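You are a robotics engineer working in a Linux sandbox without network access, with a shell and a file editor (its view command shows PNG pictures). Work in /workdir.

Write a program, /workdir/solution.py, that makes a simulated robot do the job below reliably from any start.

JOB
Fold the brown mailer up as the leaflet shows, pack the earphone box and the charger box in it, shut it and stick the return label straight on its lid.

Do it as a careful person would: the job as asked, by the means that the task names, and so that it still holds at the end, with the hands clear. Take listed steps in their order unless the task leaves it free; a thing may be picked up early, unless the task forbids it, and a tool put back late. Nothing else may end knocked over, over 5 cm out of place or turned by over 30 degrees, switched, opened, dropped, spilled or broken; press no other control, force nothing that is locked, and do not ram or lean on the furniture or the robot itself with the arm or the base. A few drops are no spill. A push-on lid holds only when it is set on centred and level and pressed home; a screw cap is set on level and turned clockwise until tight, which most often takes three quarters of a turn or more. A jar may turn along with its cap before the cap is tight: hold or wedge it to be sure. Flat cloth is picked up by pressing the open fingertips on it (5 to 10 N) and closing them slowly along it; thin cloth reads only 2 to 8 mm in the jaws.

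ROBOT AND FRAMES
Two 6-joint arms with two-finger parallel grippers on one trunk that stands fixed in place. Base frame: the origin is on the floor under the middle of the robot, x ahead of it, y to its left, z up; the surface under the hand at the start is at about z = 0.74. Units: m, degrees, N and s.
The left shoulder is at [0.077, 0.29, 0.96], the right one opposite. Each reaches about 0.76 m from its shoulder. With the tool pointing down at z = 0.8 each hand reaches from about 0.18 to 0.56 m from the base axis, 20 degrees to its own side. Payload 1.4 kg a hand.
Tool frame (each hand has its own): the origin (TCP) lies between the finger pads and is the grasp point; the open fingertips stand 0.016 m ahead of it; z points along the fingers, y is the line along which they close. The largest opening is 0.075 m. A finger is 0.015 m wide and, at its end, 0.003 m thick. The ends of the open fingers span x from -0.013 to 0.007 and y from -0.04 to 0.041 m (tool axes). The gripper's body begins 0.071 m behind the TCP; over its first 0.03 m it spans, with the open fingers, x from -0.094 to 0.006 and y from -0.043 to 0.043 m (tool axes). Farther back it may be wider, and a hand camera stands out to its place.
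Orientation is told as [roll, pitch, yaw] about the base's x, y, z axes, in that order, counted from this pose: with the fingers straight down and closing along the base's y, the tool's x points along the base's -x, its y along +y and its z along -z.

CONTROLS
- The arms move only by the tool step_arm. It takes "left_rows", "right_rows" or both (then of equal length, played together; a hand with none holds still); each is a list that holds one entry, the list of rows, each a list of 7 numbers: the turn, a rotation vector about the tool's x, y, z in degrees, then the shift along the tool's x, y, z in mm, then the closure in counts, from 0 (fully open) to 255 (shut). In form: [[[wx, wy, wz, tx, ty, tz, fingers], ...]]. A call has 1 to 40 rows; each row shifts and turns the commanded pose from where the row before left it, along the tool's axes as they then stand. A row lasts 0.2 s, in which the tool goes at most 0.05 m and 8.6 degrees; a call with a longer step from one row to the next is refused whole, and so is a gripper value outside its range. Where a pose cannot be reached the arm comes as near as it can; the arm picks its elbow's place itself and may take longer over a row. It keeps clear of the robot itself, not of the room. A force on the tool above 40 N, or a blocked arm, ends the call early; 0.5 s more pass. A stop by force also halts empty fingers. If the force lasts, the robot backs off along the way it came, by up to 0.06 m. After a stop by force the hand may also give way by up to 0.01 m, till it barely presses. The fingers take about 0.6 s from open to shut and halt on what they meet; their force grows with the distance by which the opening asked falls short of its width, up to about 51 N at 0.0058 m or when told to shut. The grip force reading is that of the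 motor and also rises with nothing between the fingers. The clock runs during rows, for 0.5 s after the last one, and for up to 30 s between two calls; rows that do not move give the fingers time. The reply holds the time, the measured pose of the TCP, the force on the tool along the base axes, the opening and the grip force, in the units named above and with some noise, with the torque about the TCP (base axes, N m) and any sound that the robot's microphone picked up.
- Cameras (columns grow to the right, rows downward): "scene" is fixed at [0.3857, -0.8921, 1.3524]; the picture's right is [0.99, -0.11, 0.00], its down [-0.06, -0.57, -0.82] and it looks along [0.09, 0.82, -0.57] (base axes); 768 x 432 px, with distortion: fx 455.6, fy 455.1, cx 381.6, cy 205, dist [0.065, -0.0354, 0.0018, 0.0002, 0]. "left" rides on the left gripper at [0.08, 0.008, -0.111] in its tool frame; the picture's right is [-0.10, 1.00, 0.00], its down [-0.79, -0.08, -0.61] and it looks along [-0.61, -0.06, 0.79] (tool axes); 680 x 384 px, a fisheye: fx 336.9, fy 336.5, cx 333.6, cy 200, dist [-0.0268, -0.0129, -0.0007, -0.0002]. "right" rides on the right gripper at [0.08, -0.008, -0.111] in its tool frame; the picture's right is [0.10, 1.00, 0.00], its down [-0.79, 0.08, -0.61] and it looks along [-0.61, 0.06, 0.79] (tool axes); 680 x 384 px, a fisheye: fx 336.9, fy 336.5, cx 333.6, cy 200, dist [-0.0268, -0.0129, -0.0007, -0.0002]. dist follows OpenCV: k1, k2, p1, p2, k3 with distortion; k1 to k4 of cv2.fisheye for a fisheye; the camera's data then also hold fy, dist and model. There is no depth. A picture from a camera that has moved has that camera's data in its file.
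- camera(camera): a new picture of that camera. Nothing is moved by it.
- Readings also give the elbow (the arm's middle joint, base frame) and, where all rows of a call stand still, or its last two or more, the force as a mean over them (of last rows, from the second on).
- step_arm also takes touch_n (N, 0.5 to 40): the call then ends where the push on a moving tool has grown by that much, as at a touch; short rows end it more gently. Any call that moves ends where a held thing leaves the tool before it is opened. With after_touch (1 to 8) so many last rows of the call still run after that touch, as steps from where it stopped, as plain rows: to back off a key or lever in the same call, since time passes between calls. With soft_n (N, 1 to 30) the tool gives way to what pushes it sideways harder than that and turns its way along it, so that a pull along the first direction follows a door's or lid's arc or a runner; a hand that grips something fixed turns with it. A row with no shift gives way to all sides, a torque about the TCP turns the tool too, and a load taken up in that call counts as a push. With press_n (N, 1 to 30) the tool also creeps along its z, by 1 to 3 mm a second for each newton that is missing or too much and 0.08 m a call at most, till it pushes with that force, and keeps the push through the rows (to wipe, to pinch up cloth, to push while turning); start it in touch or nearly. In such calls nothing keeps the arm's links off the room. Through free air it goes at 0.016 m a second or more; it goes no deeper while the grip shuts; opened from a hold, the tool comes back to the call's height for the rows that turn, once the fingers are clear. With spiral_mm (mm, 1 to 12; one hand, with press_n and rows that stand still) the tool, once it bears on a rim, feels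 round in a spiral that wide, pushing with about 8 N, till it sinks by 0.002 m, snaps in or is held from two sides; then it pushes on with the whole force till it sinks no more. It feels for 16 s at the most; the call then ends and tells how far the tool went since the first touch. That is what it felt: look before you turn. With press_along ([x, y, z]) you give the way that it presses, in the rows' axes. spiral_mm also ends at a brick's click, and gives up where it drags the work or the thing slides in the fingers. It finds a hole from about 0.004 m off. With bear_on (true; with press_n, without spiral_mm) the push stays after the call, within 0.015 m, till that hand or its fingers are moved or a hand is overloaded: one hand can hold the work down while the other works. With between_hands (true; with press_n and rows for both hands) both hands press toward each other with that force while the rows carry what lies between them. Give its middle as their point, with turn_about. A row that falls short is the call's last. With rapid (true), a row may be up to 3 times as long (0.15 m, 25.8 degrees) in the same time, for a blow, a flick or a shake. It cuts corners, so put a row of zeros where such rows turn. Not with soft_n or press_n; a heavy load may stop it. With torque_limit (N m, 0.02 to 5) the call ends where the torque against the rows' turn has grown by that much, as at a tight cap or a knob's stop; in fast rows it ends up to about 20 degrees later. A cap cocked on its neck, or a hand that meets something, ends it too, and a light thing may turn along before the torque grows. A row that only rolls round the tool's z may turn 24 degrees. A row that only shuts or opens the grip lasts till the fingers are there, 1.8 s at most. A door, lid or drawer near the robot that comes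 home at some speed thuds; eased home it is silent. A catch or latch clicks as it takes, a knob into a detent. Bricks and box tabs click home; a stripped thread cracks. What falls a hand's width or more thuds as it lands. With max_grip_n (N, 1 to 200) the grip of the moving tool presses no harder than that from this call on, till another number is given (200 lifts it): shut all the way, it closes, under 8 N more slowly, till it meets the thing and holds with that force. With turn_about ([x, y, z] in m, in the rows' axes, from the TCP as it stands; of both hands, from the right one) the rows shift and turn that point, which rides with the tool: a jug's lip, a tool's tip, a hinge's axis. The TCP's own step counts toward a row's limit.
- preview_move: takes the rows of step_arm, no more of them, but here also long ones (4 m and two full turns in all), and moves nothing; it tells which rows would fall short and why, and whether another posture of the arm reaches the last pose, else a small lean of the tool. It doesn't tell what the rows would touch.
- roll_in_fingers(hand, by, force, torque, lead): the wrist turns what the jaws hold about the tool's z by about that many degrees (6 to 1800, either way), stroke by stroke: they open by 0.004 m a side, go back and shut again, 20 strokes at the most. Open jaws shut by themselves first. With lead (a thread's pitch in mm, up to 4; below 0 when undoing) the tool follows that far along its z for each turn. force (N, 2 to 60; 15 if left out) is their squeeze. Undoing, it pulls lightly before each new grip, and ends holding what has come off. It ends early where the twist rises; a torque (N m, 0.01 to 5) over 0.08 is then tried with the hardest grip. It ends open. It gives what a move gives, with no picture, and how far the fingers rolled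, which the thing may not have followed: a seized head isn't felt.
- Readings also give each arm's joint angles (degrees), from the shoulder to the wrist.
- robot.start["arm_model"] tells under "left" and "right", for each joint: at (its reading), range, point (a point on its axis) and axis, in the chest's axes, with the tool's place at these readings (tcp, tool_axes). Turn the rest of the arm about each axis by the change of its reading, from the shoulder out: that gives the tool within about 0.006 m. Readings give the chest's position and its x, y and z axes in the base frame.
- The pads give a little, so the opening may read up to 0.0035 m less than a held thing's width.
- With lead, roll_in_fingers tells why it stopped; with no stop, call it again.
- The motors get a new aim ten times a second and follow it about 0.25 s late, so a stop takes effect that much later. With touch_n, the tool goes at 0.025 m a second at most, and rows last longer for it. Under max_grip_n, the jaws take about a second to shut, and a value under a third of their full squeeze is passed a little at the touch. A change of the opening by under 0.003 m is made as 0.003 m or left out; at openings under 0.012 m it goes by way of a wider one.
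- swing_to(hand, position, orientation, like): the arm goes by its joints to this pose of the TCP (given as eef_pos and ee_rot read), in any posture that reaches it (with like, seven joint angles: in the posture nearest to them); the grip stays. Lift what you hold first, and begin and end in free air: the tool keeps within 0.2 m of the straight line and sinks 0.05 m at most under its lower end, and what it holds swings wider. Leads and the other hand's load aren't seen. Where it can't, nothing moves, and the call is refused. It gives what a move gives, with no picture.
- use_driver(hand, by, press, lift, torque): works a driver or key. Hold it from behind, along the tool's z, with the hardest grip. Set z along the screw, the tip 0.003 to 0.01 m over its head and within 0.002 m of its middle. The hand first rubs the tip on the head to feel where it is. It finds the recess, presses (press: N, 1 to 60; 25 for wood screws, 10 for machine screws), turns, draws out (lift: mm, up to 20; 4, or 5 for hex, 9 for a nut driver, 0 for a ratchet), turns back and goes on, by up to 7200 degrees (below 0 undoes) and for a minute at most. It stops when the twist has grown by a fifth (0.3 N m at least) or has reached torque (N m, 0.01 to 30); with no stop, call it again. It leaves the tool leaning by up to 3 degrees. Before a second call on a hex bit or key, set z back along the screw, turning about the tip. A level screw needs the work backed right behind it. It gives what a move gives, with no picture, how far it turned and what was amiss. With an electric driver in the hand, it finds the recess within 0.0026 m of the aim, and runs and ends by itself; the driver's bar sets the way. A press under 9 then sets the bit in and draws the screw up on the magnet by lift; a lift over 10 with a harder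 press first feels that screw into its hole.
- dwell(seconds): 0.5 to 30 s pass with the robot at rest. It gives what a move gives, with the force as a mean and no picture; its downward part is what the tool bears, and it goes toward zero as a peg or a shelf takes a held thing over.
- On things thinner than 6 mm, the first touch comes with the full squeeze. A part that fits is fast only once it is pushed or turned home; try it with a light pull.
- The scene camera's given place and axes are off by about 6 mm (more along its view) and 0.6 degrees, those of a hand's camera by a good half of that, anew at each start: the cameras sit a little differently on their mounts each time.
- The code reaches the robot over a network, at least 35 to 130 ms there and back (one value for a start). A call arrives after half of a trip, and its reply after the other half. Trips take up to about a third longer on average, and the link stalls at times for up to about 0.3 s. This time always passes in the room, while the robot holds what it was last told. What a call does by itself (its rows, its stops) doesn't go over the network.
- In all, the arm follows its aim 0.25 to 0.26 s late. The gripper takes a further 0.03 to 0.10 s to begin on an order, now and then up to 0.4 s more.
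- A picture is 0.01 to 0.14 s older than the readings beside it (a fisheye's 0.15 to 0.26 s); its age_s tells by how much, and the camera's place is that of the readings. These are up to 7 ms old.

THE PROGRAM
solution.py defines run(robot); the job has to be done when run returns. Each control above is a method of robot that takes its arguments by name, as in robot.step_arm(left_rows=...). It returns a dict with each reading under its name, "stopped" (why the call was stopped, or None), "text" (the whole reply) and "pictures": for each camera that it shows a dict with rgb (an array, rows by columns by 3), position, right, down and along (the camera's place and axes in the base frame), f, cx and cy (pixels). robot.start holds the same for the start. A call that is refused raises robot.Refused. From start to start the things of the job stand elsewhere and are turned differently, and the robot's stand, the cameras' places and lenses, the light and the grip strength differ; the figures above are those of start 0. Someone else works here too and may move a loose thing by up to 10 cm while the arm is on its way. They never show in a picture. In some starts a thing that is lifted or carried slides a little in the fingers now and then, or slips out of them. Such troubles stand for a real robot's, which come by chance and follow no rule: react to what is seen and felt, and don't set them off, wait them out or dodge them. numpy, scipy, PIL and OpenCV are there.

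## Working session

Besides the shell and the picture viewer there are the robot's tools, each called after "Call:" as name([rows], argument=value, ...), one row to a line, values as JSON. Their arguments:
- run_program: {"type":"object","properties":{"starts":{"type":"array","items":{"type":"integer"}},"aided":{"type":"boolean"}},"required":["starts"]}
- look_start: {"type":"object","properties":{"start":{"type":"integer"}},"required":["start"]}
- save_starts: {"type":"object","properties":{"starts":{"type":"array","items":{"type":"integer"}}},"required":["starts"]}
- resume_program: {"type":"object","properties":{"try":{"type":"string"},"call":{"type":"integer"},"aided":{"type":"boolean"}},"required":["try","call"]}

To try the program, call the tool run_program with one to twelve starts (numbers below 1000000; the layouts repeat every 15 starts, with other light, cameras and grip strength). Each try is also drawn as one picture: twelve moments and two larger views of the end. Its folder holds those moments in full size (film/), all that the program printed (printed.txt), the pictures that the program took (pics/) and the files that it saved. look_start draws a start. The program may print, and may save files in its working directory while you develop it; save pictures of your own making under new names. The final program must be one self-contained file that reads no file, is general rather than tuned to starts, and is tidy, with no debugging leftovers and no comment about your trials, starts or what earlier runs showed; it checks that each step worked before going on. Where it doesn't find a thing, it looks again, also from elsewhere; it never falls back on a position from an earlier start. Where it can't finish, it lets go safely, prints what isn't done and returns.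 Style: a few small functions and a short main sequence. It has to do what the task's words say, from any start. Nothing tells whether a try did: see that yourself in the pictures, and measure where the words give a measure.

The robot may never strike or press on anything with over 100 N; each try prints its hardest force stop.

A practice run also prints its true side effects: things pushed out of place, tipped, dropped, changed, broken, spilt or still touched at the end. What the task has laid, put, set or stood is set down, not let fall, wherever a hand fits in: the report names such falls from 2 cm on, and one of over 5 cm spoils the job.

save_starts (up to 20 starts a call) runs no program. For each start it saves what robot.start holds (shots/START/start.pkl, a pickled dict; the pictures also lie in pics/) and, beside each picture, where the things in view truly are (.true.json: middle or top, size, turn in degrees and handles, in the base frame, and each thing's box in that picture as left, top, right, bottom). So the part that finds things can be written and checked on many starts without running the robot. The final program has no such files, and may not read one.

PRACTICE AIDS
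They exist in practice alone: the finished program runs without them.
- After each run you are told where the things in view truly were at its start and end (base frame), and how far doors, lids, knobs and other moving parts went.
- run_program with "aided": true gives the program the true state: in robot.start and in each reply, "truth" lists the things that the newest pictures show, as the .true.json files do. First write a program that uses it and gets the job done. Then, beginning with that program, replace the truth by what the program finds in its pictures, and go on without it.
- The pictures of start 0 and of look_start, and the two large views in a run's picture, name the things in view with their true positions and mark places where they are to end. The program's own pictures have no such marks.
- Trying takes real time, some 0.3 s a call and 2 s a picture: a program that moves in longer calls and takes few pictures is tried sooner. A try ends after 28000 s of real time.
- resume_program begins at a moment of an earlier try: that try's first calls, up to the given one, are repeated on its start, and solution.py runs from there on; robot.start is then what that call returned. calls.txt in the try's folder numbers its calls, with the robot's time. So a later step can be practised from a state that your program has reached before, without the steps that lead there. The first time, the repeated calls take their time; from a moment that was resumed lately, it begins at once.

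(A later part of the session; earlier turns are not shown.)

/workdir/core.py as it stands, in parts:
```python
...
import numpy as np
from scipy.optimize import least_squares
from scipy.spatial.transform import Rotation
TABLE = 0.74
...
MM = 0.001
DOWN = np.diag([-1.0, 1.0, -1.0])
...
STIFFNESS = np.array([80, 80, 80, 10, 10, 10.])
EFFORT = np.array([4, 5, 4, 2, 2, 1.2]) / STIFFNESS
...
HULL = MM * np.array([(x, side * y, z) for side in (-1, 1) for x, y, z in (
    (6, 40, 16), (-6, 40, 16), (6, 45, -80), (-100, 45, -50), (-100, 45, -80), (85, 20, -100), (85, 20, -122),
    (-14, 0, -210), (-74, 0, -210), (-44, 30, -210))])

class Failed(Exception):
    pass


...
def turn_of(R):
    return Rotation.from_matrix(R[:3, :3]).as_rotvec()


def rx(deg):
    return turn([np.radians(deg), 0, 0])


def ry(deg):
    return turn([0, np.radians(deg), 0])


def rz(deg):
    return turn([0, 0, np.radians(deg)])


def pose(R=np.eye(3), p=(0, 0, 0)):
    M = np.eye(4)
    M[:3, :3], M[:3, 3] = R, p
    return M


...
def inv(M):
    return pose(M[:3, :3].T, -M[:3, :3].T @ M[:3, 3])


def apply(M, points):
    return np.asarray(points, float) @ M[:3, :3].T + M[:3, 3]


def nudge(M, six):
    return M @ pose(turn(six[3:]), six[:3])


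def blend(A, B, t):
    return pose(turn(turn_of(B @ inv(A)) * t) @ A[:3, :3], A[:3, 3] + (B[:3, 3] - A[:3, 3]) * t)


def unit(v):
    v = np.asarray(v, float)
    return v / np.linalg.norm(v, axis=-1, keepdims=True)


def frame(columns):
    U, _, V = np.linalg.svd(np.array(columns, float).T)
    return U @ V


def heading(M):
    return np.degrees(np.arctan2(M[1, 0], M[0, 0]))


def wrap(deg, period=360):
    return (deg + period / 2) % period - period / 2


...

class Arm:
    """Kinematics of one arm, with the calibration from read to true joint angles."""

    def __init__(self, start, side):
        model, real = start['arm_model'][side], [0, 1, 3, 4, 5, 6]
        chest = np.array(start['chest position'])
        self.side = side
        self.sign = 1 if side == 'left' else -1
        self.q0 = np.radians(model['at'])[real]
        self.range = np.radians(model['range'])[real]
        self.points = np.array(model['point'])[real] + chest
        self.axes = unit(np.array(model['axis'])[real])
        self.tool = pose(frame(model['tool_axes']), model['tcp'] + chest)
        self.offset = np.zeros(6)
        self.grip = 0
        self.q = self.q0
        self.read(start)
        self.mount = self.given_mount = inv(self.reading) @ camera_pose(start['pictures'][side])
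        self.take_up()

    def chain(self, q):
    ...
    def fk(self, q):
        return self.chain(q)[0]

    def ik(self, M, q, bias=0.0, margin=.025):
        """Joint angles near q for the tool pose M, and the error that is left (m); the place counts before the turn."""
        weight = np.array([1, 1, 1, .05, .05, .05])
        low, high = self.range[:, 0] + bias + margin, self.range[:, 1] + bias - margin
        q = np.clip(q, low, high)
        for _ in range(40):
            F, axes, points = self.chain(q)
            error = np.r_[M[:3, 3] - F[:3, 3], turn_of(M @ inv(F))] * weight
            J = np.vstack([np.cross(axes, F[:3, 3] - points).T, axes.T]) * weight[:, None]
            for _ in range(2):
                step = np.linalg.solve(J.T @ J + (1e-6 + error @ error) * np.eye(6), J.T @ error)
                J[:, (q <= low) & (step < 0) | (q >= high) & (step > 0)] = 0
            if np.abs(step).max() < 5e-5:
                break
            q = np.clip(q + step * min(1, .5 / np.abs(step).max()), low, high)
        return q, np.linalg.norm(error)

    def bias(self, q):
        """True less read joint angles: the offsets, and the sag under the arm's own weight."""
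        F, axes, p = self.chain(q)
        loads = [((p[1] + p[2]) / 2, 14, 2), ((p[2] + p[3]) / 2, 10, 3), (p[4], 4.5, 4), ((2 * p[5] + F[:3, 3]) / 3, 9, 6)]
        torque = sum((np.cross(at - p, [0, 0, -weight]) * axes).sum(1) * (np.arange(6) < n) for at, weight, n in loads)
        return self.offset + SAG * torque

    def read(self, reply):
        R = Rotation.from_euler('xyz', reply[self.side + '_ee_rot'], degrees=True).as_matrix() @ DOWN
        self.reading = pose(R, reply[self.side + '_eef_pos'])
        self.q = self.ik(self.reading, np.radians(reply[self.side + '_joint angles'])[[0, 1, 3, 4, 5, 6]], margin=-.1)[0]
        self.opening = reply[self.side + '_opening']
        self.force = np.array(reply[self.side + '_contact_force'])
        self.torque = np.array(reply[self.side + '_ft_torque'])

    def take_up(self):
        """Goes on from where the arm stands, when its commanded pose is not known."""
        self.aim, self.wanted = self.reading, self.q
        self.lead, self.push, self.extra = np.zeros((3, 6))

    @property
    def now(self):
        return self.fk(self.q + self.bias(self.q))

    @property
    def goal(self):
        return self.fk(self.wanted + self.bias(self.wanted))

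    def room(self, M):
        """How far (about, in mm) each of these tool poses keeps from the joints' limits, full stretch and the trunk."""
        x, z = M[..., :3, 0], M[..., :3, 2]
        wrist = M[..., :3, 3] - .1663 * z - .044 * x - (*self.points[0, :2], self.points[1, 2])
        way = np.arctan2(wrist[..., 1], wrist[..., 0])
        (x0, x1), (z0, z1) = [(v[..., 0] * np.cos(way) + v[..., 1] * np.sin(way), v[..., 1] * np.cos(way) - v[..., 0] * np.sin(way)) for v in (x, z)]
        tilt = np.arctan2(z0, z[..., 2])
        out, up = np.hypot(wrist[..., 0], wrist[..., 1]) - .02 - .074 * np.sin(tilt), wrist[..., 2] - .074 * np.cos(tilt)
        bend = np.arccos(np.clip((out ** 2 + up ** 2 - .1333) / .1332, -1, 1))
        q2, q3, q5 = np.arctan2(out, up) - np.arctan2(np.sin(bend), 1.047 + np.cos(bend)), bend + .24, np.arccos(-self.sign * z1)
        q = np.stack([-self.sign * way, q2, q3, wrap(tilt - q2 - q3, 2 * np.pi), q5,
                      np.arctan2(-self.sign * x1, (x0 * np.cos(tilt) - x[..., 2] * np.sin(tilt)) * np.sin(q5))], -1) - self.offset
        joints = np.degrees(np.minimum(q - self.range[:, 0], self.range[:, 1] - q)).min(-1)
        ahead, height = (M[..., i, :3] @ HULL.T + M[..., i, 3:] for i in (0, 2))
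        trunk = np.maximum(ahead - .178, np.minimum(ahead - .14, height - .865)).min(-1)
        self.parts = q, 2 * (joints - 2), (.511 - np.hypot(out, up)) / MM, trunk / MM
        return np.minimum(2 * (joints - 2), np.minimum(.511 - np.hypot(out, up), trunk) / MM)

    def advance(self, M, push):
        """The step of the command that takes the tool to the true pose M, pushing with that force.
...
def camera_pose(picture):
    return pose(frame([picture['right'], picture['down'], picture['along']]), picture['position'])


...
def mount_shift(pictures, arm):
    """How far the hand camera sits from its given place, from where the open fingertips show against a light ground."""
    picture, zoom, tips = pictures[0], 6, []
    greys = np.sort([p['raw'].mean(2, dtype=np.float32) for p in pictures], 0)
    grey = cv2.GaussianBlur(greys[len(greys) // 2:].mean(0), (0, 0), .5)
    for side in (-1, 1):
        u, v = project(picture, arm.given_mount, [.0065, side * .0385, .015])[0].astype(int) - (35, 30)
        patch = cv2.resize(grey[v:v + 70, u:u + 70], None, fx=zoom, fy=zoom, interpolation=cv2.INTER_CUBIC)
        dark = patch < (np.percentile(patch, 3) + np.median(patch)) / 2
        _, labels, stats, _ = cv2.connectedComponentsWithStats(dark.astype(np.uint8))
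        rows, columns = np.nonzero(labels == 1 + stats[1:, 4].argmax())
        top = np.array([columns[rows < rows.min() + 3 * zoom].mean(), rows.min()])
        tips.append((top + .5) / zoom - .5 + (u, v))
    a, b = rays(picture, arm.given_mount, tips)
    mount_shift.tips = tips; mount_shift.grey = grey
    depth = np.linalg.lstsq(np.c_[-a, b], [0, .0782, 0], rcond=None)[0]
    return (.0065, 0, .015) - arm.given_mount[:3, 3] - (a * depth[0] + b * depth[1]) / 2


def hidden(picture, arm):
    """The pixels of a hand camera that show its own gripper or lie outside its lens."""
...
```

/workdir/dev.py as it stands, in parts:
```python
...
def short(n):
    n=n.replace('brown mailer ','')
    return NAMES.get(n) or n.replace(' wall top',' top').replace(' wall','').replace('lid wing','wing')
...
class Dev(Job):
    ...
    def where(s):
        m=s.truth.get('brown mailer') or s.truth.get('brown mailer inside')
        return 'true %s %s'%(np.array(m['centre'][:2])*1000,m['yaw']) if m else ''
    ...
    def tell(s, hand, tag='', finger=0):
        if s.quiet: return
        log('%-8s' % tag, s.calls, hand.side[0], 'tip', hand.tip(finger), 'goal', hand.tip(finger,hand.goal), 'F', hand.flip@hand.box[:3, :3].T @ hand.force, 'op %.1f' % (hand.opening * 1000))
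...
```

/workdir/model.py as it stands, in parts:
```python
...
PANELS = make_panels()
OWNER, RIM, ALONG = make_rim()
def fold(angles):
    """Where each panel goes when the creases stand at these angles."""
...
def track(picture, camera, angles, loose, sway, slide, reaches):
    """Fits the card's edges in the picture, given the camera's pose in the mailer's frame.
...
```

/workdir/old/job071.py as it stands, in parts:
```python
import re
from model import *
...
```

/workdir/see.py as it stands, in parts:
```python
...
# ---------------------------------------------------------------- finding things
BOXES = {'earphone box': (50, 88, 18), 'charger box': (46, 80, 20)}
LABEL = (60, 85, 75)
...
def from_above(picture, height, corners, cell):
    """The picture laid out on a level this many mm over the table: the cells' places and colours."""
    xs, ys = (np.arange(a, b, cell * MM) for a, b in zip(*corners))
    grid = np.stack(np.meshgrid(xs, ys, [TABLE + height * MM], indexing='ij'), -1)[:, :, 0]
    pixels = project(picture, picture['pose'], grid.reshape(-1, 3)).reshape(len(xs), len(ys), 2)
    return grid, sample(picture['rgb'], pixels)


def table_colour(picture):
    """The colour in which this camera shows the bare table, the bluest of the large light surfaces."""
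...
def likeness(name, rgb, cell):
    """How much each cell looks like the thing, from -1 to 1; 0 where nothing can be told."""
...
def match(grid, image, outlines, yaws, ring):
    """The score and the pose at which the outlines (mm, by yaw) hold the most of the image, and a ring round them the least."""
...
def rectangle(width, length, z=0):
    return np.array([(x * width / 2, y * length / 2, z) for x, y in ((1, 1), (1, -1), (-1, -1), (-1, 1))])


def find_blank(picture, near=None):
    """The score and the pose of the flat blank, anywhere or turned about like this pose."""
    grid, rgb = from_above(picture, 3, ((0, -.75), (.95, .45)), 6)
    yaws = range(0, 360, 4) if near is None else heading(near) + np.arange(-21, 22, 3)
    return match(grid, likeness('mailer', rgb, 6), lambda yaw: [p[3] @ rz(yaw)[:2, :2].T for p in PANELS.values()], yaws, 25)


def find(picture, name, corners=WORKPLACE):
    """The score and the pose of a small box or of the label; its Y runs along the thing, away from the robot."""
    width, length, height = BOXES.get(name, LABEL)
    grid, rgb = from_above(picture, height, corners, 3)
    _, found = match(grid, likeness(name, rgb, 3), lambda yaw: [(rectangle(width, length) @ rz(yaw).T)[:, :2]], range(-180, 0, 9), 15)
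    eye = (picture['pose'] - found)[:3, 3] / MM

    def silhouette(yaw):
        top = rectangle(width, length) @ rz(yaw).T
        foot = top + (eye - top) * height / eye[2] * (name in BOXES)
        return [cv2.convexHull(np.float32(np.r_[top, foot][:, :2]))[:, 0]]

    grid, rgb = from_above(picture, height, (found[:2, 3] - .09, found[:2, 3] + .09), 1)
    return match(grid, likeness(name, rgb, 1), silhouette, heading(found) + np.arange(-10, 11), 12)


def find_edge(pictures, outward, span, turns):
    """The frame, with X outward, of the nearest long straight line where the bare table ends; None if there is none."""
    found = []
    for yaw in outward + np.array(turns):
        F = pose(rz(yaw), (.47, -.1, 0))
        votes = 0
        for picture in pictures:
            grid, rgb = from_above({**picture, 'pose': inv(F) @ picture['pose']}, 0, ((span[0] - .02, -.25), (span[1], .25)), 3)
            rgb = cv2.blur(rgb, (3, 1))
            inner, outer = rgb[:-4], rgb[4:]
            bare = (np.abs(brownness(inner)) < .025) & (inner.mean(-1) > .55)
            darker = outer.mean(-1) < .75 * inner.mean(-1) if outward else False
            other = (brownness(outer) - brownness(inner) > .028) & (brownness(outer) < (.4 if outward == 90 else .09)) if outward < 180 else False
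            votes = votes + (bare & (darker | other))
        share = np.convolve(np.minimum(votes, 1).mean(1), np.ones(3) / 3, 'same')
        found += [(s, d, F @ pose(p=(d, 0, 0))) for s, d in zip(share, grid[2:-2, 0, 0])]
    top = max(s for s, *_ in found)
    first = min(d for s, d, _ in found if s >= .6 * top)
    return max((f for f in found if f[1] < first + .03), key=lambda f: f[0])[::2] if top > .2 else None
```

View /workdir/pics/a.png

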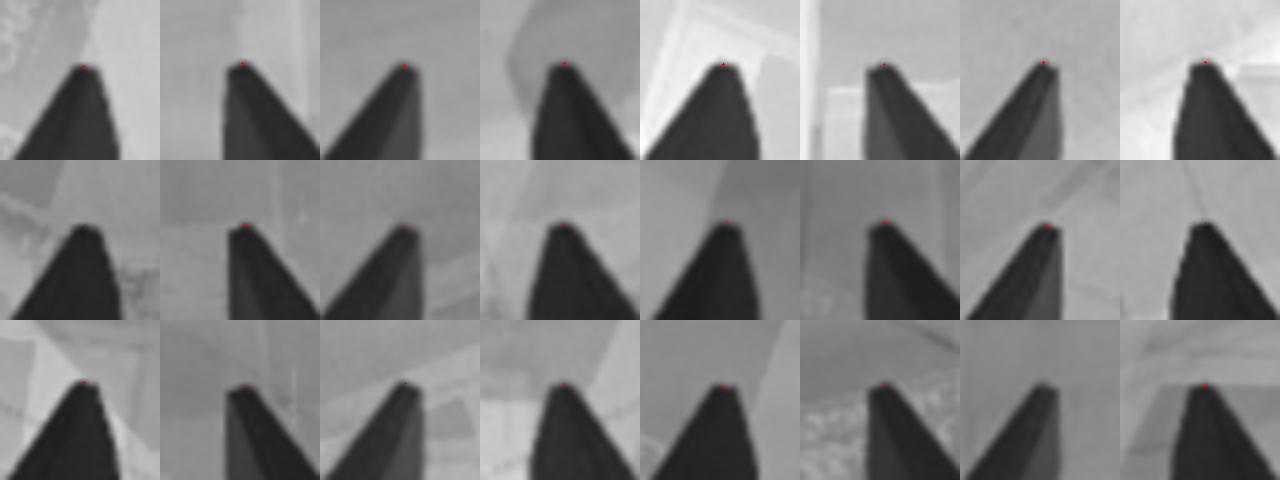

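```bash
cd /workdir; python3 - <<'E'
s=open('/workdir/core.py').read()
s=s.replace("greys[len(greys) // 2:].mean(0)","greys[-3:].mean(0)").replace("    mount_shift.tips = tips; mount_shift.grey = grey\n","")
a=s.index("HULL = "); b=s.index("class Failed")
s=s[:a]+'''NATURAL = np.array([[0, -1, 0], [-1, 0, 0], [0, 0, -1.]])
OPEN, SHUT = 0, 255


'''+s[b:]
s=s.replace('''class Arm:
''','''def hand_points(opening=60):
    """Points on the gripper, its camera and the wrist, in the tool's frame."""
    finger = [(6, 3, 16), (-6, 3, 16), (6, 7, -2), (-23, 6, -2), (6, 13, -22), (-45, 14, -25), (6, 24, -50), (-100, 6, -50)]
    rest = [(6, 45, -80), (-47, 45, -80), (-100, 45, -80), (45, 8, -103), (85, 20, -98), (85, 20, -124), (-44, 30, -150), (-14, 15, -210), (-74, 15, -210)]
    return MM * np.array([(x, side * y, z) for x, y, z in [(x, y + opening / 2, z) for x, y, z in finger] + rest for side in (-1, 1)])


class Arm:
''')
s=s.replace("@ HULL.T +","@ hand_points().T +")
s=s.replace("        self.parts = q, 2 * (joints - 2), (.511 - np.hypot(out, up)) / MM, trunk / MM\n","        self.parts = q, 2 * (joints - 2), (.511 - np.hypot(out, up)) / MM, trunk / MM  #dev\n")
s=s.replace('''    def take_up(self):
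        """Goes on from where the arm stands, when its commanded pose is not known."""
        self.aim, self.wanted = self.reading, self.q
        self.lead, self.push, self.extra = np.zeros((3, 6))
''','''    def take_up(self):
        """Goes on from where the arm stands, after its commanded pose was set to that."""
        self.aim, self.wanted = self.reading, self.q
        self.lead, self.push, self.extra = np.zeros((3, 6))

    def deflection(self, q, wrench, point):
        """How far the joints give under a force and torque at this point of the tool."""
        F, axes, points = self.chain(q)
        return (np.cross(axes, apply(F, point) - points) @ wrench[:3] + axes @ wrench[3:]) / STIFFNESS

    def guess_aim(self):
        """Reckons the commanded pose from the motors' load, after a row fell short."""
        self.aim = self.fk(self.q - self.deflection(self.q, np.r_[self.force, self.torque], (0, 0, 0)))
        self.unsure = True
''')
s=s.replace('''        F, axes, points = self.chain(q)
        load = (np.cross(axes, apply(F, (0, 0, .016)) - points) @ push[:3] + axes @ push[3:]) / STIFFNESS
''','''        load = self.deflection(q, push, (0, 0, .016))
''')
s=s.replace("        self.grip = 0\n","        self.grip, self.unsure = OPEN, False\n")
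open('/workdir/core.py','w').write(s)

s=open('/workdir/see.py').read()
a=s.index("def find_blank"); b=s.index("def find(")
s=s[:a]+'''def cast(picture, place, points, height):
    """Where the camera sees points (mm, from this place on the table) on a level of this height."""
    eye = (picture['pose'] - place)[:3, 3] / MM
    return (eye + (points - eye) * (eye[2] - height) / np.maximum(eye[2] - points[:, 2:], .3 * eye[2]))[:, :2]


def find_mailer(picture, angles, near=None):
    """The score and the pose of the mailer: anywhere, or turned about like this pose."""
    grid, rgb = from_above(picture, 0, ((0, -.75), (.95, .45)), 6)
    panels = [apply(M, np.pad(PANELS[name][3], ((0, 0), (0, 1))) * MM) / MM for name, M in fold(angles).items()]
    yaws = range(0, 360, 4) if near is None else heading(near) + np.arange(-24, 25, 3)
    for _ in range(1 + bool(angles)):
        place = pose(p=(.4, -.15, TABLE)) if near is None else near
        score, near = match(grid, likeness('mailer', rgb, 6), lambda yaw: [cast(picture, place, p @ rz(yaw).T, 0) for p in panels], yaws, 25)
    return score, near


'''+s[b:]
a=s.index("    eye = (picture['pose'] - found)"); b=s.index("    grid, rgb = from_above(picture, height, (found")
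s=s[:a]+'''    body = np.r_[rectangle(width, length, height), rectangle(width, length, 0 if name in BOXES else height)]

    def silhouette(yaw):
        return [cv2.convexHull(np.float32(cast(picture, found, body @ rz(yaw).T, height)))[:, 0]]

'''+s[b:]
s=s.replace("if outward < 180 else False","if outward in (0, 90) else False")
s+='''

def outside(place, points, low, high):
    """How far (mm) the points are outside a block that spans from low to high in this frame."""
    local = apply(inv(place), points) / MM
    beyond = np.maximum(low - local, local - high)
    return np.linalg.norm(np.maximum(beyond, 0), axis=-1) + np.minimum(beyond.max(-1), 0)


class Site:
    """The table's edges and the things that stand on it."""

    def __init__(self):
        self.things, self.edges = {}, {}

    def support(self, points):
        """How far (mm) the points are from dropping off the table."""
        return np.min([-apply(inv(F), points)[..., 0] for name, F in self.edges.items() if name != 'leaflet'], 0) / MM

    def clearance(self, points, boxes=(), feeder=True):
        """How far (mm) the points keep from the leaflet, the label feeder and these small boxes."""
        ahead, _, up = np.moveaxis(apply(inv(self.edges['leaflet']), points) / MM, -1, 0)
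        gaps = [.45 * up - ahead]
        if feeder:
            gaps += [outside(self.things['label'], points, *block) for block in (((-60, -19, -200), (60, 99, 75)), ((-30, -43, 65), (30, 0, 80)))]
        for name in boxes:
            width, length, height = BOXES[name]
            gaps.append(outside(self.things[name], points, (-width / 2, -length / 2, -200), (width / 2, length / 2, height)))
        return np.min(gaps, 0)
'''
s=s.replace("F @ pose(p=(d, 0, 0)))","F @ pose(p=(d, 0, TABLE)))").replace("return max((f for f in found if f[1] < first + .03), key=lambda f: f[0])[::2] if top > .2 else None","find_edge.top = top  #dev\n    return max((f for f in found if f[1] < first + .03), key=lambda f: f[0])[2] if top > .2 else None")
open('/workdir/see.py','w').write(s)
E
python3 -c "
from core import *
print(np.abs(NATURAL-rz(90)@DOWN).max())"
cat > job.py <<'E'
import re
from see import *

# ---------------------------------------------------------------- moving and looking
FAST = dict(speed=45, spin=8)
WIDE = dict(slide=(20, 5), reaches=(40, 30, 20, 12, 8, 5, 4, 4))
FREE = np.zeros(6)


class Hand(Arm):
    """An arm that works at the mailer. In the places given to it, +X is the mailer's side that is its own.

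    A waypoint is a pose of the tool with the force and torque that it is to push with there."""

    def __init__(self, start, side):
        super().__init__(start, side)
        self.flip = np.diag([-self.sign, 1, 1.])
        self.box, self.shift = np.eye(4), np.zeros(3)

    def at(self, x, y, z, yaw=0, pitch=0, lean=0, finger=0, push=(0, 0, 0), twist=(0, 0, 0), roll=0, spin=0, box=None):
        """A waypoint: a fingertip at (x, y, z) mm, the wrist pitched toward the camera and leaning outward."""
        R = rx(roll) @ rz(yaw) @ ry(lean) @ rx(pitch) @ rz(spin) @ NATURAL
        p = (np.array([x, y, z]) - R @ (6.5, -finger, 16)) * MM
        torque = np.cross(R @ (6.5, -finger, 0) * MM, push) + twist
        box = self.box if box is None else box
        M, B = pose(self.flip @ R @ np.diag([1, -self.sign, 1]), self.flip @ p), box[:3, :3] @ self.flip
        return box @ M, np.r_[B @ push, -self.sign * B @ torque]

    def over(self, place, z, push=(0, 0, 0), pitch=0):
        """A waypoint z mm over a place on the table, with the tool tilted as far as the reach asks."""
        x, y = place[:2] - self.points[0, :2]
        pitch = max(pitch, np.interp(np.hypot(x, y), [.3, .45, .66], [0, 15, 45]))
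        box = on_table(*place[:2], np.degrees(np.arctan2(y, x)) - 90)
        return self.at(0, 0, z, pitch=pitch, push=self.flip @ box[:3, :3].T @ push, box=box)

    def tip(self, finger=0, M=None):
        M = self.now if M is None else M
        return self.flip @ apply(inv(self.box) @ M, (.0065, self.sign * finger * MM, .016)) / MM

    def route(self, waypoints, speed, spin):
        steps, (A, a) = [], (self.goal, self.push)
        for B, b in waypoints:
            count = int(np.ceil(max(np.linalg.norm(B[:3, 3] - A[:3, 3]) / MM / speed, np.linalg.norm(b - a) / 4,
                                    np.degrees(np.linalg.norm(turn_of(B @ inv(A)))) / spin, 1)))
            steps += [(blend(A, B, t), a + (b - a) * t) for t in np.arange(1, count + 1) / count]
            A, a = B, b
        return steps

    def home(self):
        aside = max(.33, self.sign * self.box[1, 3] + .28)
        return pose(ry(-10) @ DOWN, (.31, self.sign * aside, .97)), FREE

    def stay(self):
        return self.goal, self.push

    def shifted(self, x, y, z):
        return pose(p=self.box[:3, :3] @ self.flip @ (x, y, z) * MM) @ self.goal, FREE


def on_table(x, y, yaw):
    return pose(rz(yaw), (x, y, TABLE))


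def raised(waypoint, by):
    return pose(p=(0, 0, by * MM)) @ waypoint[0], FREE


def counts(opening):
    return int(round(SHUT * (1 - min(opening, 75) / 75)))


def arc(angle):
    """The unit vectors along and across a panel that is folded by this angle: (outward, up) each."""
    c, s = np.cos(np.radians(angle)), np.sin(np.radians(angle))
    return np.array([c, s]), np.array([-s, c])


def require(condition, trouble):
    if not condition:
        raise Failed(trouble)


class Job:
    """The robot, and what it knows of the table and of the mailer's pose and creases."""

    def __init__(self, robot):
        self.robot, self.site = robot, Site()
        self.hands = self.left, self.right = Hand(robot.start, 'left'), Hand(robot.start, 'right')
        self.white = {name: table_colour(picture) for name, picture in robot.start['pictures'].items()}
        self.box, self.angles, self.done, self.heard = np.eye(4), {}, set(), ''

    def call(self, name, **arguments):
        reply = getattr(self.robot, name)(**arguments)
        self.reply = reply  #dev
        self.heard += ''.join(re.findall('heard: .*', reply['text']))
        for hand in self.hands:
            hand.read(reply)
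        return reply

    def move(self, paths, speed=30, spin=5., **options):
        """Takes each hand along its waypoints, together."""
        steps = {hand: hand.route(waypoints, speed, spin) for hand, waypoints in paths.items()}
        count, done = max(map(len, steps.values())), 0
        while done < count:
            rows, belongs, before = {hand: [] for hand in steps}, [], [dict(vars(hand)) for hand in self.hands]
            while done < count and len(belongs) < 34:
                moves = {hand: hand.advance(*path[min(done, len(path) - 1)]) for hand, path in steps.items()}
                parts = 1 + int(max(max(np.linalg.norm(S[:3, 3]) / .048, np.linalg.norm(turn_of(S)) / .145) for S in moves.values()))
                belongs += [done] * parts
                done += 1
                self.worst = max(self.worst, *(hand.shortfall for hand in steps))  #dev
                if len(belongs) > 40 or any(hand.shortfall > .04 for hand in steps):
                    for hand, state in zip(self.hands, before):
                        vars(hand).update(state)
                    raise Failed('a place is out of reach')
                for hand, S in moves.items():
                    rows[hand] += hand.rows(S, parts)
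            reply = self.call('step_arm', **{hand.side + '_rows': [r] for hand, r in rows.items()}, **options)
            if reply['stopped']:
                for hand in self.hands:
                    steps.setdefault(hand, [hand.stay()])
                    hand.take_up()
                require('left the tool' in reply['text'], 'a move was stopped')
                done = belongs[int(re.search(r'stopped in row (\d+)', reply['text'])[1]) - 1] if 'stopped in row' in reply['text'] else done - 1
            elif 'out of reach' in reply['text']:
                for hand in steps:
                    if hand.side + ' hand out of reach' in reply['text']:
                        hand.guess_aim()

    def go(self, hand, *waypoints, grip=None, **options):
        if grip is not None:
            hand.grip = grip
        self.move({hand: waypoints}, **options)

    def insist(self, hand, waypoints, holder=None, **options):
        """Goes from waypoint to waypoint; the arms stiffen by as much as they are off their places."""
        if holder:
            holder.extra, holder.wanted = holder.extra + holder.wanted - holder.q, holder.q
        for waypoint in waypoints:
            self.move({hand: [waypoint], **({holder: [holder.stay()]} if holder else {})}, **options)
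            for h in filter(None, (hand, holder)):
                h.extra = np.clip(h.extra + .7 * (h.wanted - h.q), -EFFORT, EFFORT)

    def relax(self):
        self.left.extra, self.right.extra = np.zeros((2, 6))

    def swing(self, hand, q):
        """Takes the arm through free air to these joint angles; its commanded pose is then known anew."""
        M = hand.fk(q)
        self.call('swing_to', hand=hand.side, position=M[:3, 3].tolist(), like=np.insert(np.degrees(q), 2, 0).tolist(),
                  orientation=Rotation.from_matrix(M[:3, :3] @ DOWN).as_euler('xyz', degrees=True).tolist())
        hand.take_up()
        hand.aim, hand.wanted, hand.unsure = M, q, False

    def picture(self, name):
        """A new picture, in colours relative to the table's, with the camera's pose."""
        picture, hand = self.call('camera', camera=name)['pictures'][name], getattr(self, name, None)
        rgb, camera = picture['rgb'] / self.white[name], camera_pose(picture)
        if hand:
            camera = hand.now @ hand.mount
            rgb[hidden(picture, hand)] = np.nan
        return {**picture, 'raw': picture['rgb'], 'rgb': rgb, 'pose': camera}

    def view(self, hand):
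        """A picture from a hand that has come to rest."""
        for _ in range(4):
            before = hand.reading
            self.go(hand, hand.stay())
            if np.linalg.norm((hand.reading - before)[:3, 3]) < 1.5 * MM:
                break
        if not hand.push.any() and not hand.extra.any() and (hand.unsure or np.linalg.norm((hand.now - hand.goal)[:3, 3]) > 9 * MM):
            self.tell(hand, 'DESYNC')  #dev
            with contextlib.suppress(self.robot.Refused):
                self.swing(hand, hand.wanted)
        return self.picture(hand.side)

    def place(self, box):
        """Takes the mailer to lie there, and carries over what each hand had found of its own error."""
        for hand in self.hands:
            hand.box = box @ inv(self.box) @ hand.box
        self.box = box

    def look(self, hand, loose=None, slide=(2, 1), reaches=(16, 10, 6, 4, 4)):
        """Finds the mailer anew, as this hand has to reach for it, and measures the loose creases."""
        picture, box = self.view(hand), self.box
        camera = picture['pose']
        seen, slid, angles, count, share = track(picture, inv(box) @ camera, self.angles, loose or {}, (3, .8), slide, reaches)
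        if share < .4:
            guess = find_mailer(picture, self.angles, box)[1]
            other = track(picture, inv(guess) @ camera, self.angles, loose or {}, (3, .8), **WIDE)
            self.note('second guess', count, share, other[3:], guess[:2, 3] / MM, heading(guess))  #dev
            if other[3] > 1.5 * count and other[4] > .4:
                box, (seen, slid, angles, count, share) = guess, other
        self.fit = count, share  #dev
        if count < 40 or share < .28:
            return False
        self.place(box @ slid)
        R, tip = self.box[:3, :3], apply(hand.now, (0, 0, .016))
        hand.box = pose(R, tip - R @ apply(seen @ inv(camera), tip))
        self.angles = angles
        return True

    def fresh(self, step):
        """Whether this part of the work is still to be done."""
        return step not in self.done
E
sed -i 's/^import re$/import contextlib\nimport re/' job.py
cat > plan.py <<'E'
from job import *

# ---------------------------------------------------------------- getting to know the table
SIGHTS = [(70, -20, 170, 0, 20, 10), (150, 0, 110, 0, 0, 35), (130, 130, 120, 0, 25, 30), (110, 60, 110, 90, 0, 0), (10, -10, 110, -20, 25, 0),
          (90, 40, 170, 90, 60, 0), (130, 20, 110, 0, 10, -20), (50, -30, 110, 90, 20, 25), (120, 0, 130, 45, 10, 0),
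          (90, -30, 110, -35, 30, 25), (130, 0, 120, 70, 40, 0), (40, 0, 120, 20, 35, 20), (180, -20, 110, -10, 5, 0)]
OVERVIEWS = [('right', 250, 400, 210, 0, 15), ('right', 330, 380, 220, 90, 10), ('left', 300, 380, 230, 90, 10), ('left', 120, 400, 200, 0, 15),
             ('left', 0, 460, 190, -25, 30), ('left', 200, 480, 190, 0, 25), ('left', 120, 290, 230, 0, 0), ('left', 220, 300, 180, 60, 0)]
EDGES = {'near': (180, (.08, .33), [0]), 'left': (90, (.2, .55), [0]), 'right': (-90, (.22, .55), [0]), 'leaflet': (0, (.1, .45), range(-21, 22, 3))}
SURE = {'earphone box': .6, 'charger box': .55, 'label': .38}


def fit_arms(job, sightings):
    """Fits the arms' joint offsets, their cameras' mounts and the blank's place to the sightings."""
    mounts = [pose(p=hand.shift) @ hand.given_mount for hand in job.hands]

    def miss(x):
        box, out = nudge(job.box, (x[24], x[25], 0, 0, 0, x[26])), []
        for hand, q, seen in sightings:
            i = job.hands.index(hand)
            E = inv(box @ seen) @ hand.fk(q + x[12 * i:12 * i + 6]) @ nudge(mounts[i], x[12 * i + 6:12 * i + 12])
            out += [*(apply(E, (0, 0, .15)) - (0, 0, .15)) / MM, *np.degrees(turn_of(E)) * 3]
        return np.r_[out, x / np.r_[([.04] * 6 + [.0005] * 3 + [.005] * 3) * 2, .01, .01, .02]]

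    fit = least_squares(miss, np.r_[job.left.offset, FREE, job.right.offset, np.zeros(9)], loss='soft_l1', f_scale=2, x_scale=.01, ftol=1e-3)
    for i, hand in enumerate(job.hands):
        hand.offset, hand.mount = fit.x[12 * i:12 * i + 6], nudge(mounts[i], fit.x[12 * i + 6:12 * i + 12])
    job.place(nudge(job.box, (fit.x[24], fit.x[25], 0, 0, 0, fit.x[26])))
    return np.abs(fit.fun[:-27].reshape(-1, 6)).max(1)


def calibrate(job):
    """Finds the flat blank, and learns from many views of it where the hands and their cameras truly are."""
    found = [find_mailer(job.picture('scene'), {})]
    job.move({hand: [hand.home()] for hand in job.hands}, **FAST)
    for name in ('scene', 'right', 'left'):
        if max(score for score, _ in found) < .7:
            found.append(find_mailer(job.picture(name), {}))
    score, box = max(found, key=lambda f: f[0])
    require(score > .3, 'the blank is not to be seen')
    job.place(box)
    sightings, (x, y, _) = [], apply(box, (0, .05, 0))
    for hand, span in ((job.right, (-.24, -.1)), (job.left, (-.1, -.04))):
        pictures, middle = [], on_table(np.clip(x - .05, .37, .41), np.clip(y, *span), -90)
        for waypoint in [w for w in (hand.at(*sight, box=middle) for sight in SIGHTS) if hand.room(w[0]) > 0][:9]:
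            job.go(hand, waypoint, **FAST)
            picture, first = job.view(hand), not any(h is hand for h, *_ in sightings)
            blank = find_mailer(picture, {}, job.box)[1] if first else job.box
            seen, _, _, count, share = track(picture, inv(blank) @ picture['pose'], {}, {}, (20, 4), (1, 1), (40, 30, 30, 20, 12, 8, 5, 4, 4))
            pictures.append(picture)
            if count > 80 and share > .5:
                sightings.append((hand, hand.q + hand.bias(hand.q) - hand.offset, seen))
                if first:
                    fit_arms(job, sightings)
        hand.shift = mount_shift(pictures, hand)
        job.go(hand, hand.home(), **FAST)
        job.note('sights', hand.side, len(pictures), sum(h is hand for h, *_ in sightings), hand.shift / MM)  #dev
        require(sum(h is hand for h, *_ in sightings) >= 4, 'the blank was seen too seldom')
    misses = fit_arms(job, sightings)
    job.note('calibrated', misses, job.box[:2, 3] / MM, heading(job.box), job.where(), *(np.degrees(h.offset) for h in job.hands))  #dev
    require(np.sort(misses)[-2] < 7, 'the views of the blank disagree')


def survey(job):
    """Finds the small boxes, the label, the leaflet's foot and the table's edges."""
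    pictures, best, site = [], {}, job.site
    for side, *view in OVERVIEWS:
        hand = getattr(job, side)
        job.move({h: [hand.at(*view, box=on_table(0, 0, -90)) if h is hand else h.home()] for h in job.hands}, **FAST)
        pictures.append(job.view(hand))
        if side == 'left':
            for name in SURE:
                best[name] = max(best.get(name, (0, None)), find(pictures[-1], name), key=lambda f: f[0])
        if len(pictures) >= 4 and all(best[name][0] > SURE[name] + .1 for name in SURE):
            break
    job.go(hand, hand.home(), **FAST)
    for name, (score, place) in best.items():
        require(score > SURE[name], f'the {name} is not to be seen')
        site.things[name] = place
    pictures.append(job.picture('scene'))
    for name, (outward, span, turns) in EDGES.items():
        edge = find_edge(pictures[:-1], outward, span, turns)
        edge = find_edge(pictures, outward, span, turns) if edge is None else edge
        site.edges[name] = on_table(.47, -.1, outward) @ pose(p=(np.mean(span), 0, 0)) if edge is None else edge
        job.note(name, '%.2f' % find_edge.top, site.edges[name][:2, 3] / MM, heading(site.edges[name]))  #dev
    job.note('things', [(n, '%.2f' % s, p[:2, 3] / MM, round(heading(p))) for n, (s, p) in best.items()])  #dev


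# ---------------------------------------------------------------- choosing where to work

def lack(margins, wanted):
    """The cost of keeping less than the wanted margin, by the smallest along the last axis."""
    return np.maximum(wanted - margins.min(-1), 0) ** 2


def spread(poses, points):
    """The points, carried by each of the poses."""
    return points @ poses[..., :3, :3].swapaxes(-1, -2) + poses[..., None, :3, 3]


def swept(work):
    """The points, in the mailer's frame, through which the hands pass low down in this work."""
    points = []
    for hand, waypoints in work:
        poses = [inv(hand.box) @ M for M, _ in waypoints]
        points += [apply(blend(A, B, t), hand_points()) for A, B in zip(poses, poses[1:] + poses[-1:]) for t in (0, .5)]
    points = np.concatenate(points)
    return points[np.unique(np.floor(points / .02), axis=0, return_index=True)[1]]


def best_pose(job, work, outline, bearing, liked, boxes=()):
    """The pose of the mailer that suits this work best; and by how much (mm) its present pose falls short of that."""
    points = np.r_[swept(work), outline]
    points = points[(points[:, 2] < .15) & (np.hypot(*points[:, :2].T) > .06)]

    def cost(poses):
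        room = np.concatenate([hand.room(poses[:, None] @ np.array([inv(hand.box) @ M for M, _ in waypoints])) for hand, waypoints in work], 1)
        clear, support = job.site.clearance(spread(poses, points), boxes), job.site.support(spread(poses, bearing))
        best_pose.parts = room, clear.min(1), support.min(1)  #dev
        return lack(room, 14) + lack(clear, 16) + 2 * lack(support, 14)

    options = []
    for yaw in range(-135, -59, 5):
        poses = np.array([on_table(x, y, yaw) for x in np.arange(.33, .47, .01) for y in np.arange(-.32, .03, .02)])
        costs = cost(poses) + (((poses - liked)[:, :2, 3] / .02) ** 2).sum(1) + ((yaw - heading(liked)) / 5) ** 2
        options.append((costs.min(), poses[costs.argmin()]))
    best = min(options, key=lambda option: option[0])[1]
    present, least = np.sqrt(cost(np.array([job.box, best])))
    job.note('best pose', best[:2, 3] / MM, round(heading(best)), 'cost %.0f now %.0f' % (least, present), 'room %.0f @%d clear %.0f support %.0f' % (best_pose.parts[0][1].min(), best_pose.parts[0][1].argmin(), best_pose.parts[1][1], best_pose.parts[2][1]))  #dev
    return best, present - least


def slide_path(job, target):
    """Poses that take the flat blank to the target, clear of the feeder and the leaflet and without tipping off the table."""
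    middle = np.array([0, .05, 0])
    start, end, turning = apply(job.box, middle), apply(target, middle), wrap(heading(target) - heading(job.box))
    options = []
    for turning in {turning, turning - 360 * np.sign(turning) * (abs(turning) > 150)}:
        for bulge in [(x, y, 0) for x in np.arange(-.12, .13, .02) for y in np.arange(-.16, .09, .02)]:
            t = np.linspace(0, 1, 25)
            places = start + np.outer(t, end - start) + np.outer(np.sin(np.pi * t), bulge)
            path = np.array([pose(rz(heading(job.box) + turning * k), p) @ pose(p=-middle) for k, p in zip(t, places)])
            points = spread(path, RIM[::6])
            cost = lack(job.site.clearance(points), 22) + lack(points[..., 0] / MM, 130) + lack(job.site.support(places[:, None]), 80)
            options.append((cost.mean() + np.linalg.norm(bulge) / MM / 4 + abs(turning) / 10, path))
    return min(options, key=lambda option: option[0])[1]


def slide_spots(job, poses, spots):
    """The two spots at which the hands can best press on the mailer while it goes through these poses."""
    clouds, costs = {}, {}
    for hand in job.hands:
        places = spread(poses, spots).swapaxes(0, 1)
        tools = np.array([[hand.over(p, 3)[0] for p in path] for path in places])
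        clouds[hand] = spread(tools, hand_points(0))
        costs[hand] = lack(hand.room(tools), 14) + lack(job.site.support(places), 25) + lack(job.site.clearance(clouds[hand]).min(-1), 15)

    def cost(pair):
        a, b = clouds[job.left][pair[0]], clouds[job.right][pair[1]]
        gaps = np.linalg.norm(a[:, :, None] - b[:, None], axis=-1).ravel() / MM
        apart = (a[:, 0, 1] - b[:, 0, 1]) / MM
        return costs[job.left][pair[0]] + costs[job.right][pair[1]] + lack(gaps, 75) + lack(apart, 260) / 100

    pair = min(np.ndindex(len(spots), len(spots)), key=cost)
    job.note('spots', spots[list(pair), :2].ravel() / MM, 'cost %.0f' % cost(pair) ** .5)  #dev
    return dict(zip(job.hands, spots[list(pair)]))


def slide(job, path, spots, force=7):
    """Presses a fingertip of each hand on the card and slides the mailer along the path, stroke by stroke."""
    def distance(A, B):
        return np.linalg.norm(apply(A, spots) - apply(B, spots), axis=1).max() / MM

    for hand in job.hands:
        hand.grip = SHUT
    for _ in range(12):
        if distance(job.box, path[-1]) < 12:
            return
        ahead = path[np.argmin([distance(job.box, P) for P in path]):]
        goal = [P for i, P in enumerate(ahead) if i == 0 or distance(job.box, P) < 170 and abs(wrap(heading(P) - heading(job.box))) < 38][-1]
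        chosen = slide_spots(job, np.array([blend(job.box, goal, t) for t in (0, .5, 1)]), spots)
        job.move({h: [raised(h.stay(), max(0, 110 - h.tip()[2])), h.over(apply(job.box, chosen[h]), 110)] for h in job.hands}, max_grip_n=200, **FAST)
        job.move({h: [h.over(apply(job.box, chosen[h]), z, (0, 0, -f)) for z, f in ((25, 0), (14, 0), (8, 0), (3, 1), (3, 4), (3, force))]
                  for h in job.hands}, speed=35, spin=7)
        for _ in range(3):
            start = job.box
            held = {h: apply(inv(start) @ h.goal, (.0065, 0, .016)) for h in job.hands}
            tracks = {h: [apply(blend(start, goal, t), held[h]) for t in np.linspace(0, 1, 7)] for h in job.hands}
            job.move({h: [h.over(b, 3, .55 * force * unit(b - a + 1e-9) - (0, 0, force)) for a, b in zip(tracks[h], tracks[h][1:])]
                      + [h.over(tracks[h][-1], 3, (0, 0, -force))] for h in job.hands}, speed=15)
            job.place(blend(start, goal, .85))
            job.note('stroke to', goal[:2, 3] / MM, round(heading(goal)))  #dev
            seen = job.look(job.right, **WIDE) or job.look(job.left, **WIDE)
            if not seen or distance(goal, path[-1]) > 1 or not 7 < distance(job.box, goal) < 40:
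                break
        job.move({h: [h.shifted(0, 0, 0), h.shifted(0, 0, 110)] for h in job.hands})
        require(seen or job.look(job.right, **WIDE), 'the mailer was lost from sight')
    raise Failed('the mailer does not slide')


# ---------------------------------------------------------------- the small boxes

def on_box(hand, place, grasp, z, down=0, x=0, y=0):
    """The waypoint of a grip on a small box's long sides; the grasp is the tool's yaw and pitch."""
    yaw, pitch = grasp
    back = 14 * np.cos(np.radians(yaw))
    return hand.at(x, y - back, z + .22 * max(0, -pitch), yaw, pitch, push=(0, 0, -down), box=place)


def grasp_cost(job, hand, name, places, grasp, others):
    """How badly this grasp suits a small box at each of these places."""
    tools = places[:, None] @ np.array([on_box(hand, np.eye(4), grasp, z)[0] for z in (3, 60, 110)])
    points = spread(tools, hand_points(BOXES[name][0] + 16)).reshape(len(places), -1, 3)
    clear = job.site.clearance(points, [n for n in others if n != name])
    if job.angles:
        clear = np.minimum(clear, np.minimum(outside(job.box, points, (-97, -60, -99), (97, 60, 72)), outside(job.box, points, (-140, 52, 70), (140, 62, 240))))
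    return lack(hand.room(tools), 10) + 3 * lack(clear, 8)


def find_again(job, hand, name):
    """Finds a small box or the label near where it was, from where the hand is; tells how far (mm) it has moved."""
    was = job.site.things[name]
    score, place = find(job.view(hand), name, (was[:2, 3] - .18, was[:2, 3] + .18))
    job.note('find', name, '%.2f' % score, place[:2, 3] / MM, round(heading(place)), job.whereis(name))  #dev
    if score < SURE[name]:
        return None
    if abs(wrap(heading(place) - heading(was))) > 90:
        place = place @ pose(rz(180))
    job.site.things[name] = place
    return np.linalg.norm(apply(place, rectangle(.05, .08)) - apply(was, rectangle(.05, .08)), axis=1).max() / MM


def search(job, hand, name):
    """Looks for a small box or the label all over the table."""
    for _, *view in OVERVIEWS[2:]:
        job.go(hand, raised(hand.stay(), max(0, 200 - hand.tip()[2])), hand.at(*view, box=on_table(0, 0, -90)), grip=OPEN, **FAST)
        score, place = find(job.view(hand), name)
        if score > SURE[name] + .08:
            job.site.things[name] = place
            return
    raise Failed(f'the {name} is not to be seen')


def take_box(job, hand, name, grasp):
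    """Picks a small box up; False if it is not where it was thought to be or is not held."""
    things, width = job.site.things, BOXES[name][0]
    job.go(hand, raised(hand.stay(), max(0, 130 - hand.tip()[2])), on_box(hand, things[name], grasp, 130), on_box(hand, things[name], grasp, 45), grip=OPEN, **FAST)
    for _ in range(3):
        moved = find_again(job, hand, name)
        if moved is None:
            search(job, hand, name)
        if moved is None or moved > 30:
            return False
        if moved < 5 and hand.tip()[2] < 36:
            break
        job.go(hand, on_box(hand, things[name], grasp, 30))
    job.go(hand, *[on_box(hand, things[name], grasp, z) for z in (28, 28, 8, 3, 3)], grip=counts(width + 16), speed=15)
    job.go(hand, *[hand.stay()] * 3, grip=SHUT, max_grip_n=25)
    job.tell(hand, 'gripped')  #dev
    if abs(hand.opening / MM - width) < 5:
        return True
    job.go(hand, hand.stay(), raised(hand.stay(), 100), grip=OPEN)
    return False


def set_down(job, hand, name, at, floor=0):
    """Lowers a small box by the waypoints at(z, down), lets it go and rises."""
    job.go(hand, *[at(floor + z, down) for z, down in ((22, 0), (9, 0), (3, 1), (3, 3))], speed=18)
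    held = abs(hand.opening / MM - BOXES[name][0]) < 6
    job.tell(hand, 'set down')  #dev
    job.go(hand, *[at(floor + 3, 0)] * 2, grip=counts(BOXES[name][0] + 7), max_grip_n=200)
    job.go(hand, at(floor + 28, 0), at(110, 0), speed=18)
    return held


def park(job, name, avoid, others):
    """Sets a small box down clear of these points, where the left hand can take it up for packing."""
    hand, site, (width, length, _) = job.left, job.site, BOXES[name]
    for _ in range(4):
        places = np.array([on_table(x, y, yaw) for x in np.arange(.24, .62, .02) for y in np.arange(-.04, .34, .02) for yaw in (-170, -145, -120, -95, -70)])
        rim = spread(places, np.r_[rectangle(width, length), rectangle(width, 0), rectangle(0, length)] * MM)
        gaps = cKDTree(avoid[:, :2]).query(rim[..., :2])[0] / MM
        cost = lack(gaps, 35) + lack(site.clearance(rim, [n for n in others if n != name]), 25) + 3 * lack(site.support(rim), 20)
        cost += np.linalg.norm((places - site.things[name])[:, :3, 3], axis=1) / MM / 10
        places, cost = places[np.argsort(cost)[:300]], np.sort(cost)[:300]
        cost += np.minimum(grasp_cost(job, hand, name, places, PACKING, others), 400 if job.angles else 60)
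        options = []
        for grasp in [(yaw, pitch) for yaw in (0, 180) for pitch in (-15, 0, 12, 25, 38)]:
            taking = grasp_cost(job, hand, name, site.things[name][None], grasp, others)[0]
            for ends in (places, places @ pose(rz(180))):
                total = cost + grasp_cost(job, hand, name, ends, grasp, others) + taking + abs(grasp[1] - 12) / 5
                options.append((total.min(), grasp, ends[total.argmin()]))
        least, grasp, target = min(options, key=lambda option: option[0])
        job.note('park', name, grasp, target[:2, 3] / MM, round(heading(target)), 'cost %.0f' % least ** .5)  #dev
        if take_box(job, hand, name, grasp):
            job.go(hand, *[on_box(hand, P, grasp, z) for P, z in ((site.things[name], 15), (site.things[name], 95), (target, 95))], speed=30)
            site.things[name] = target
            if set_down(job, hand, name, lambda z, down: on_box(hand, target, grasp, z, down)):
                return
    raise Failed(f'the {name} could not be moved')


PACKING = (0, 25)
E
sed -i 's/^from scipy.optimize import least_squares/from scipy.optimize import least_squares\nfrom scipy.spatial import cKDTree/' core.py
```

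```text
6.123233995736766e-17
```

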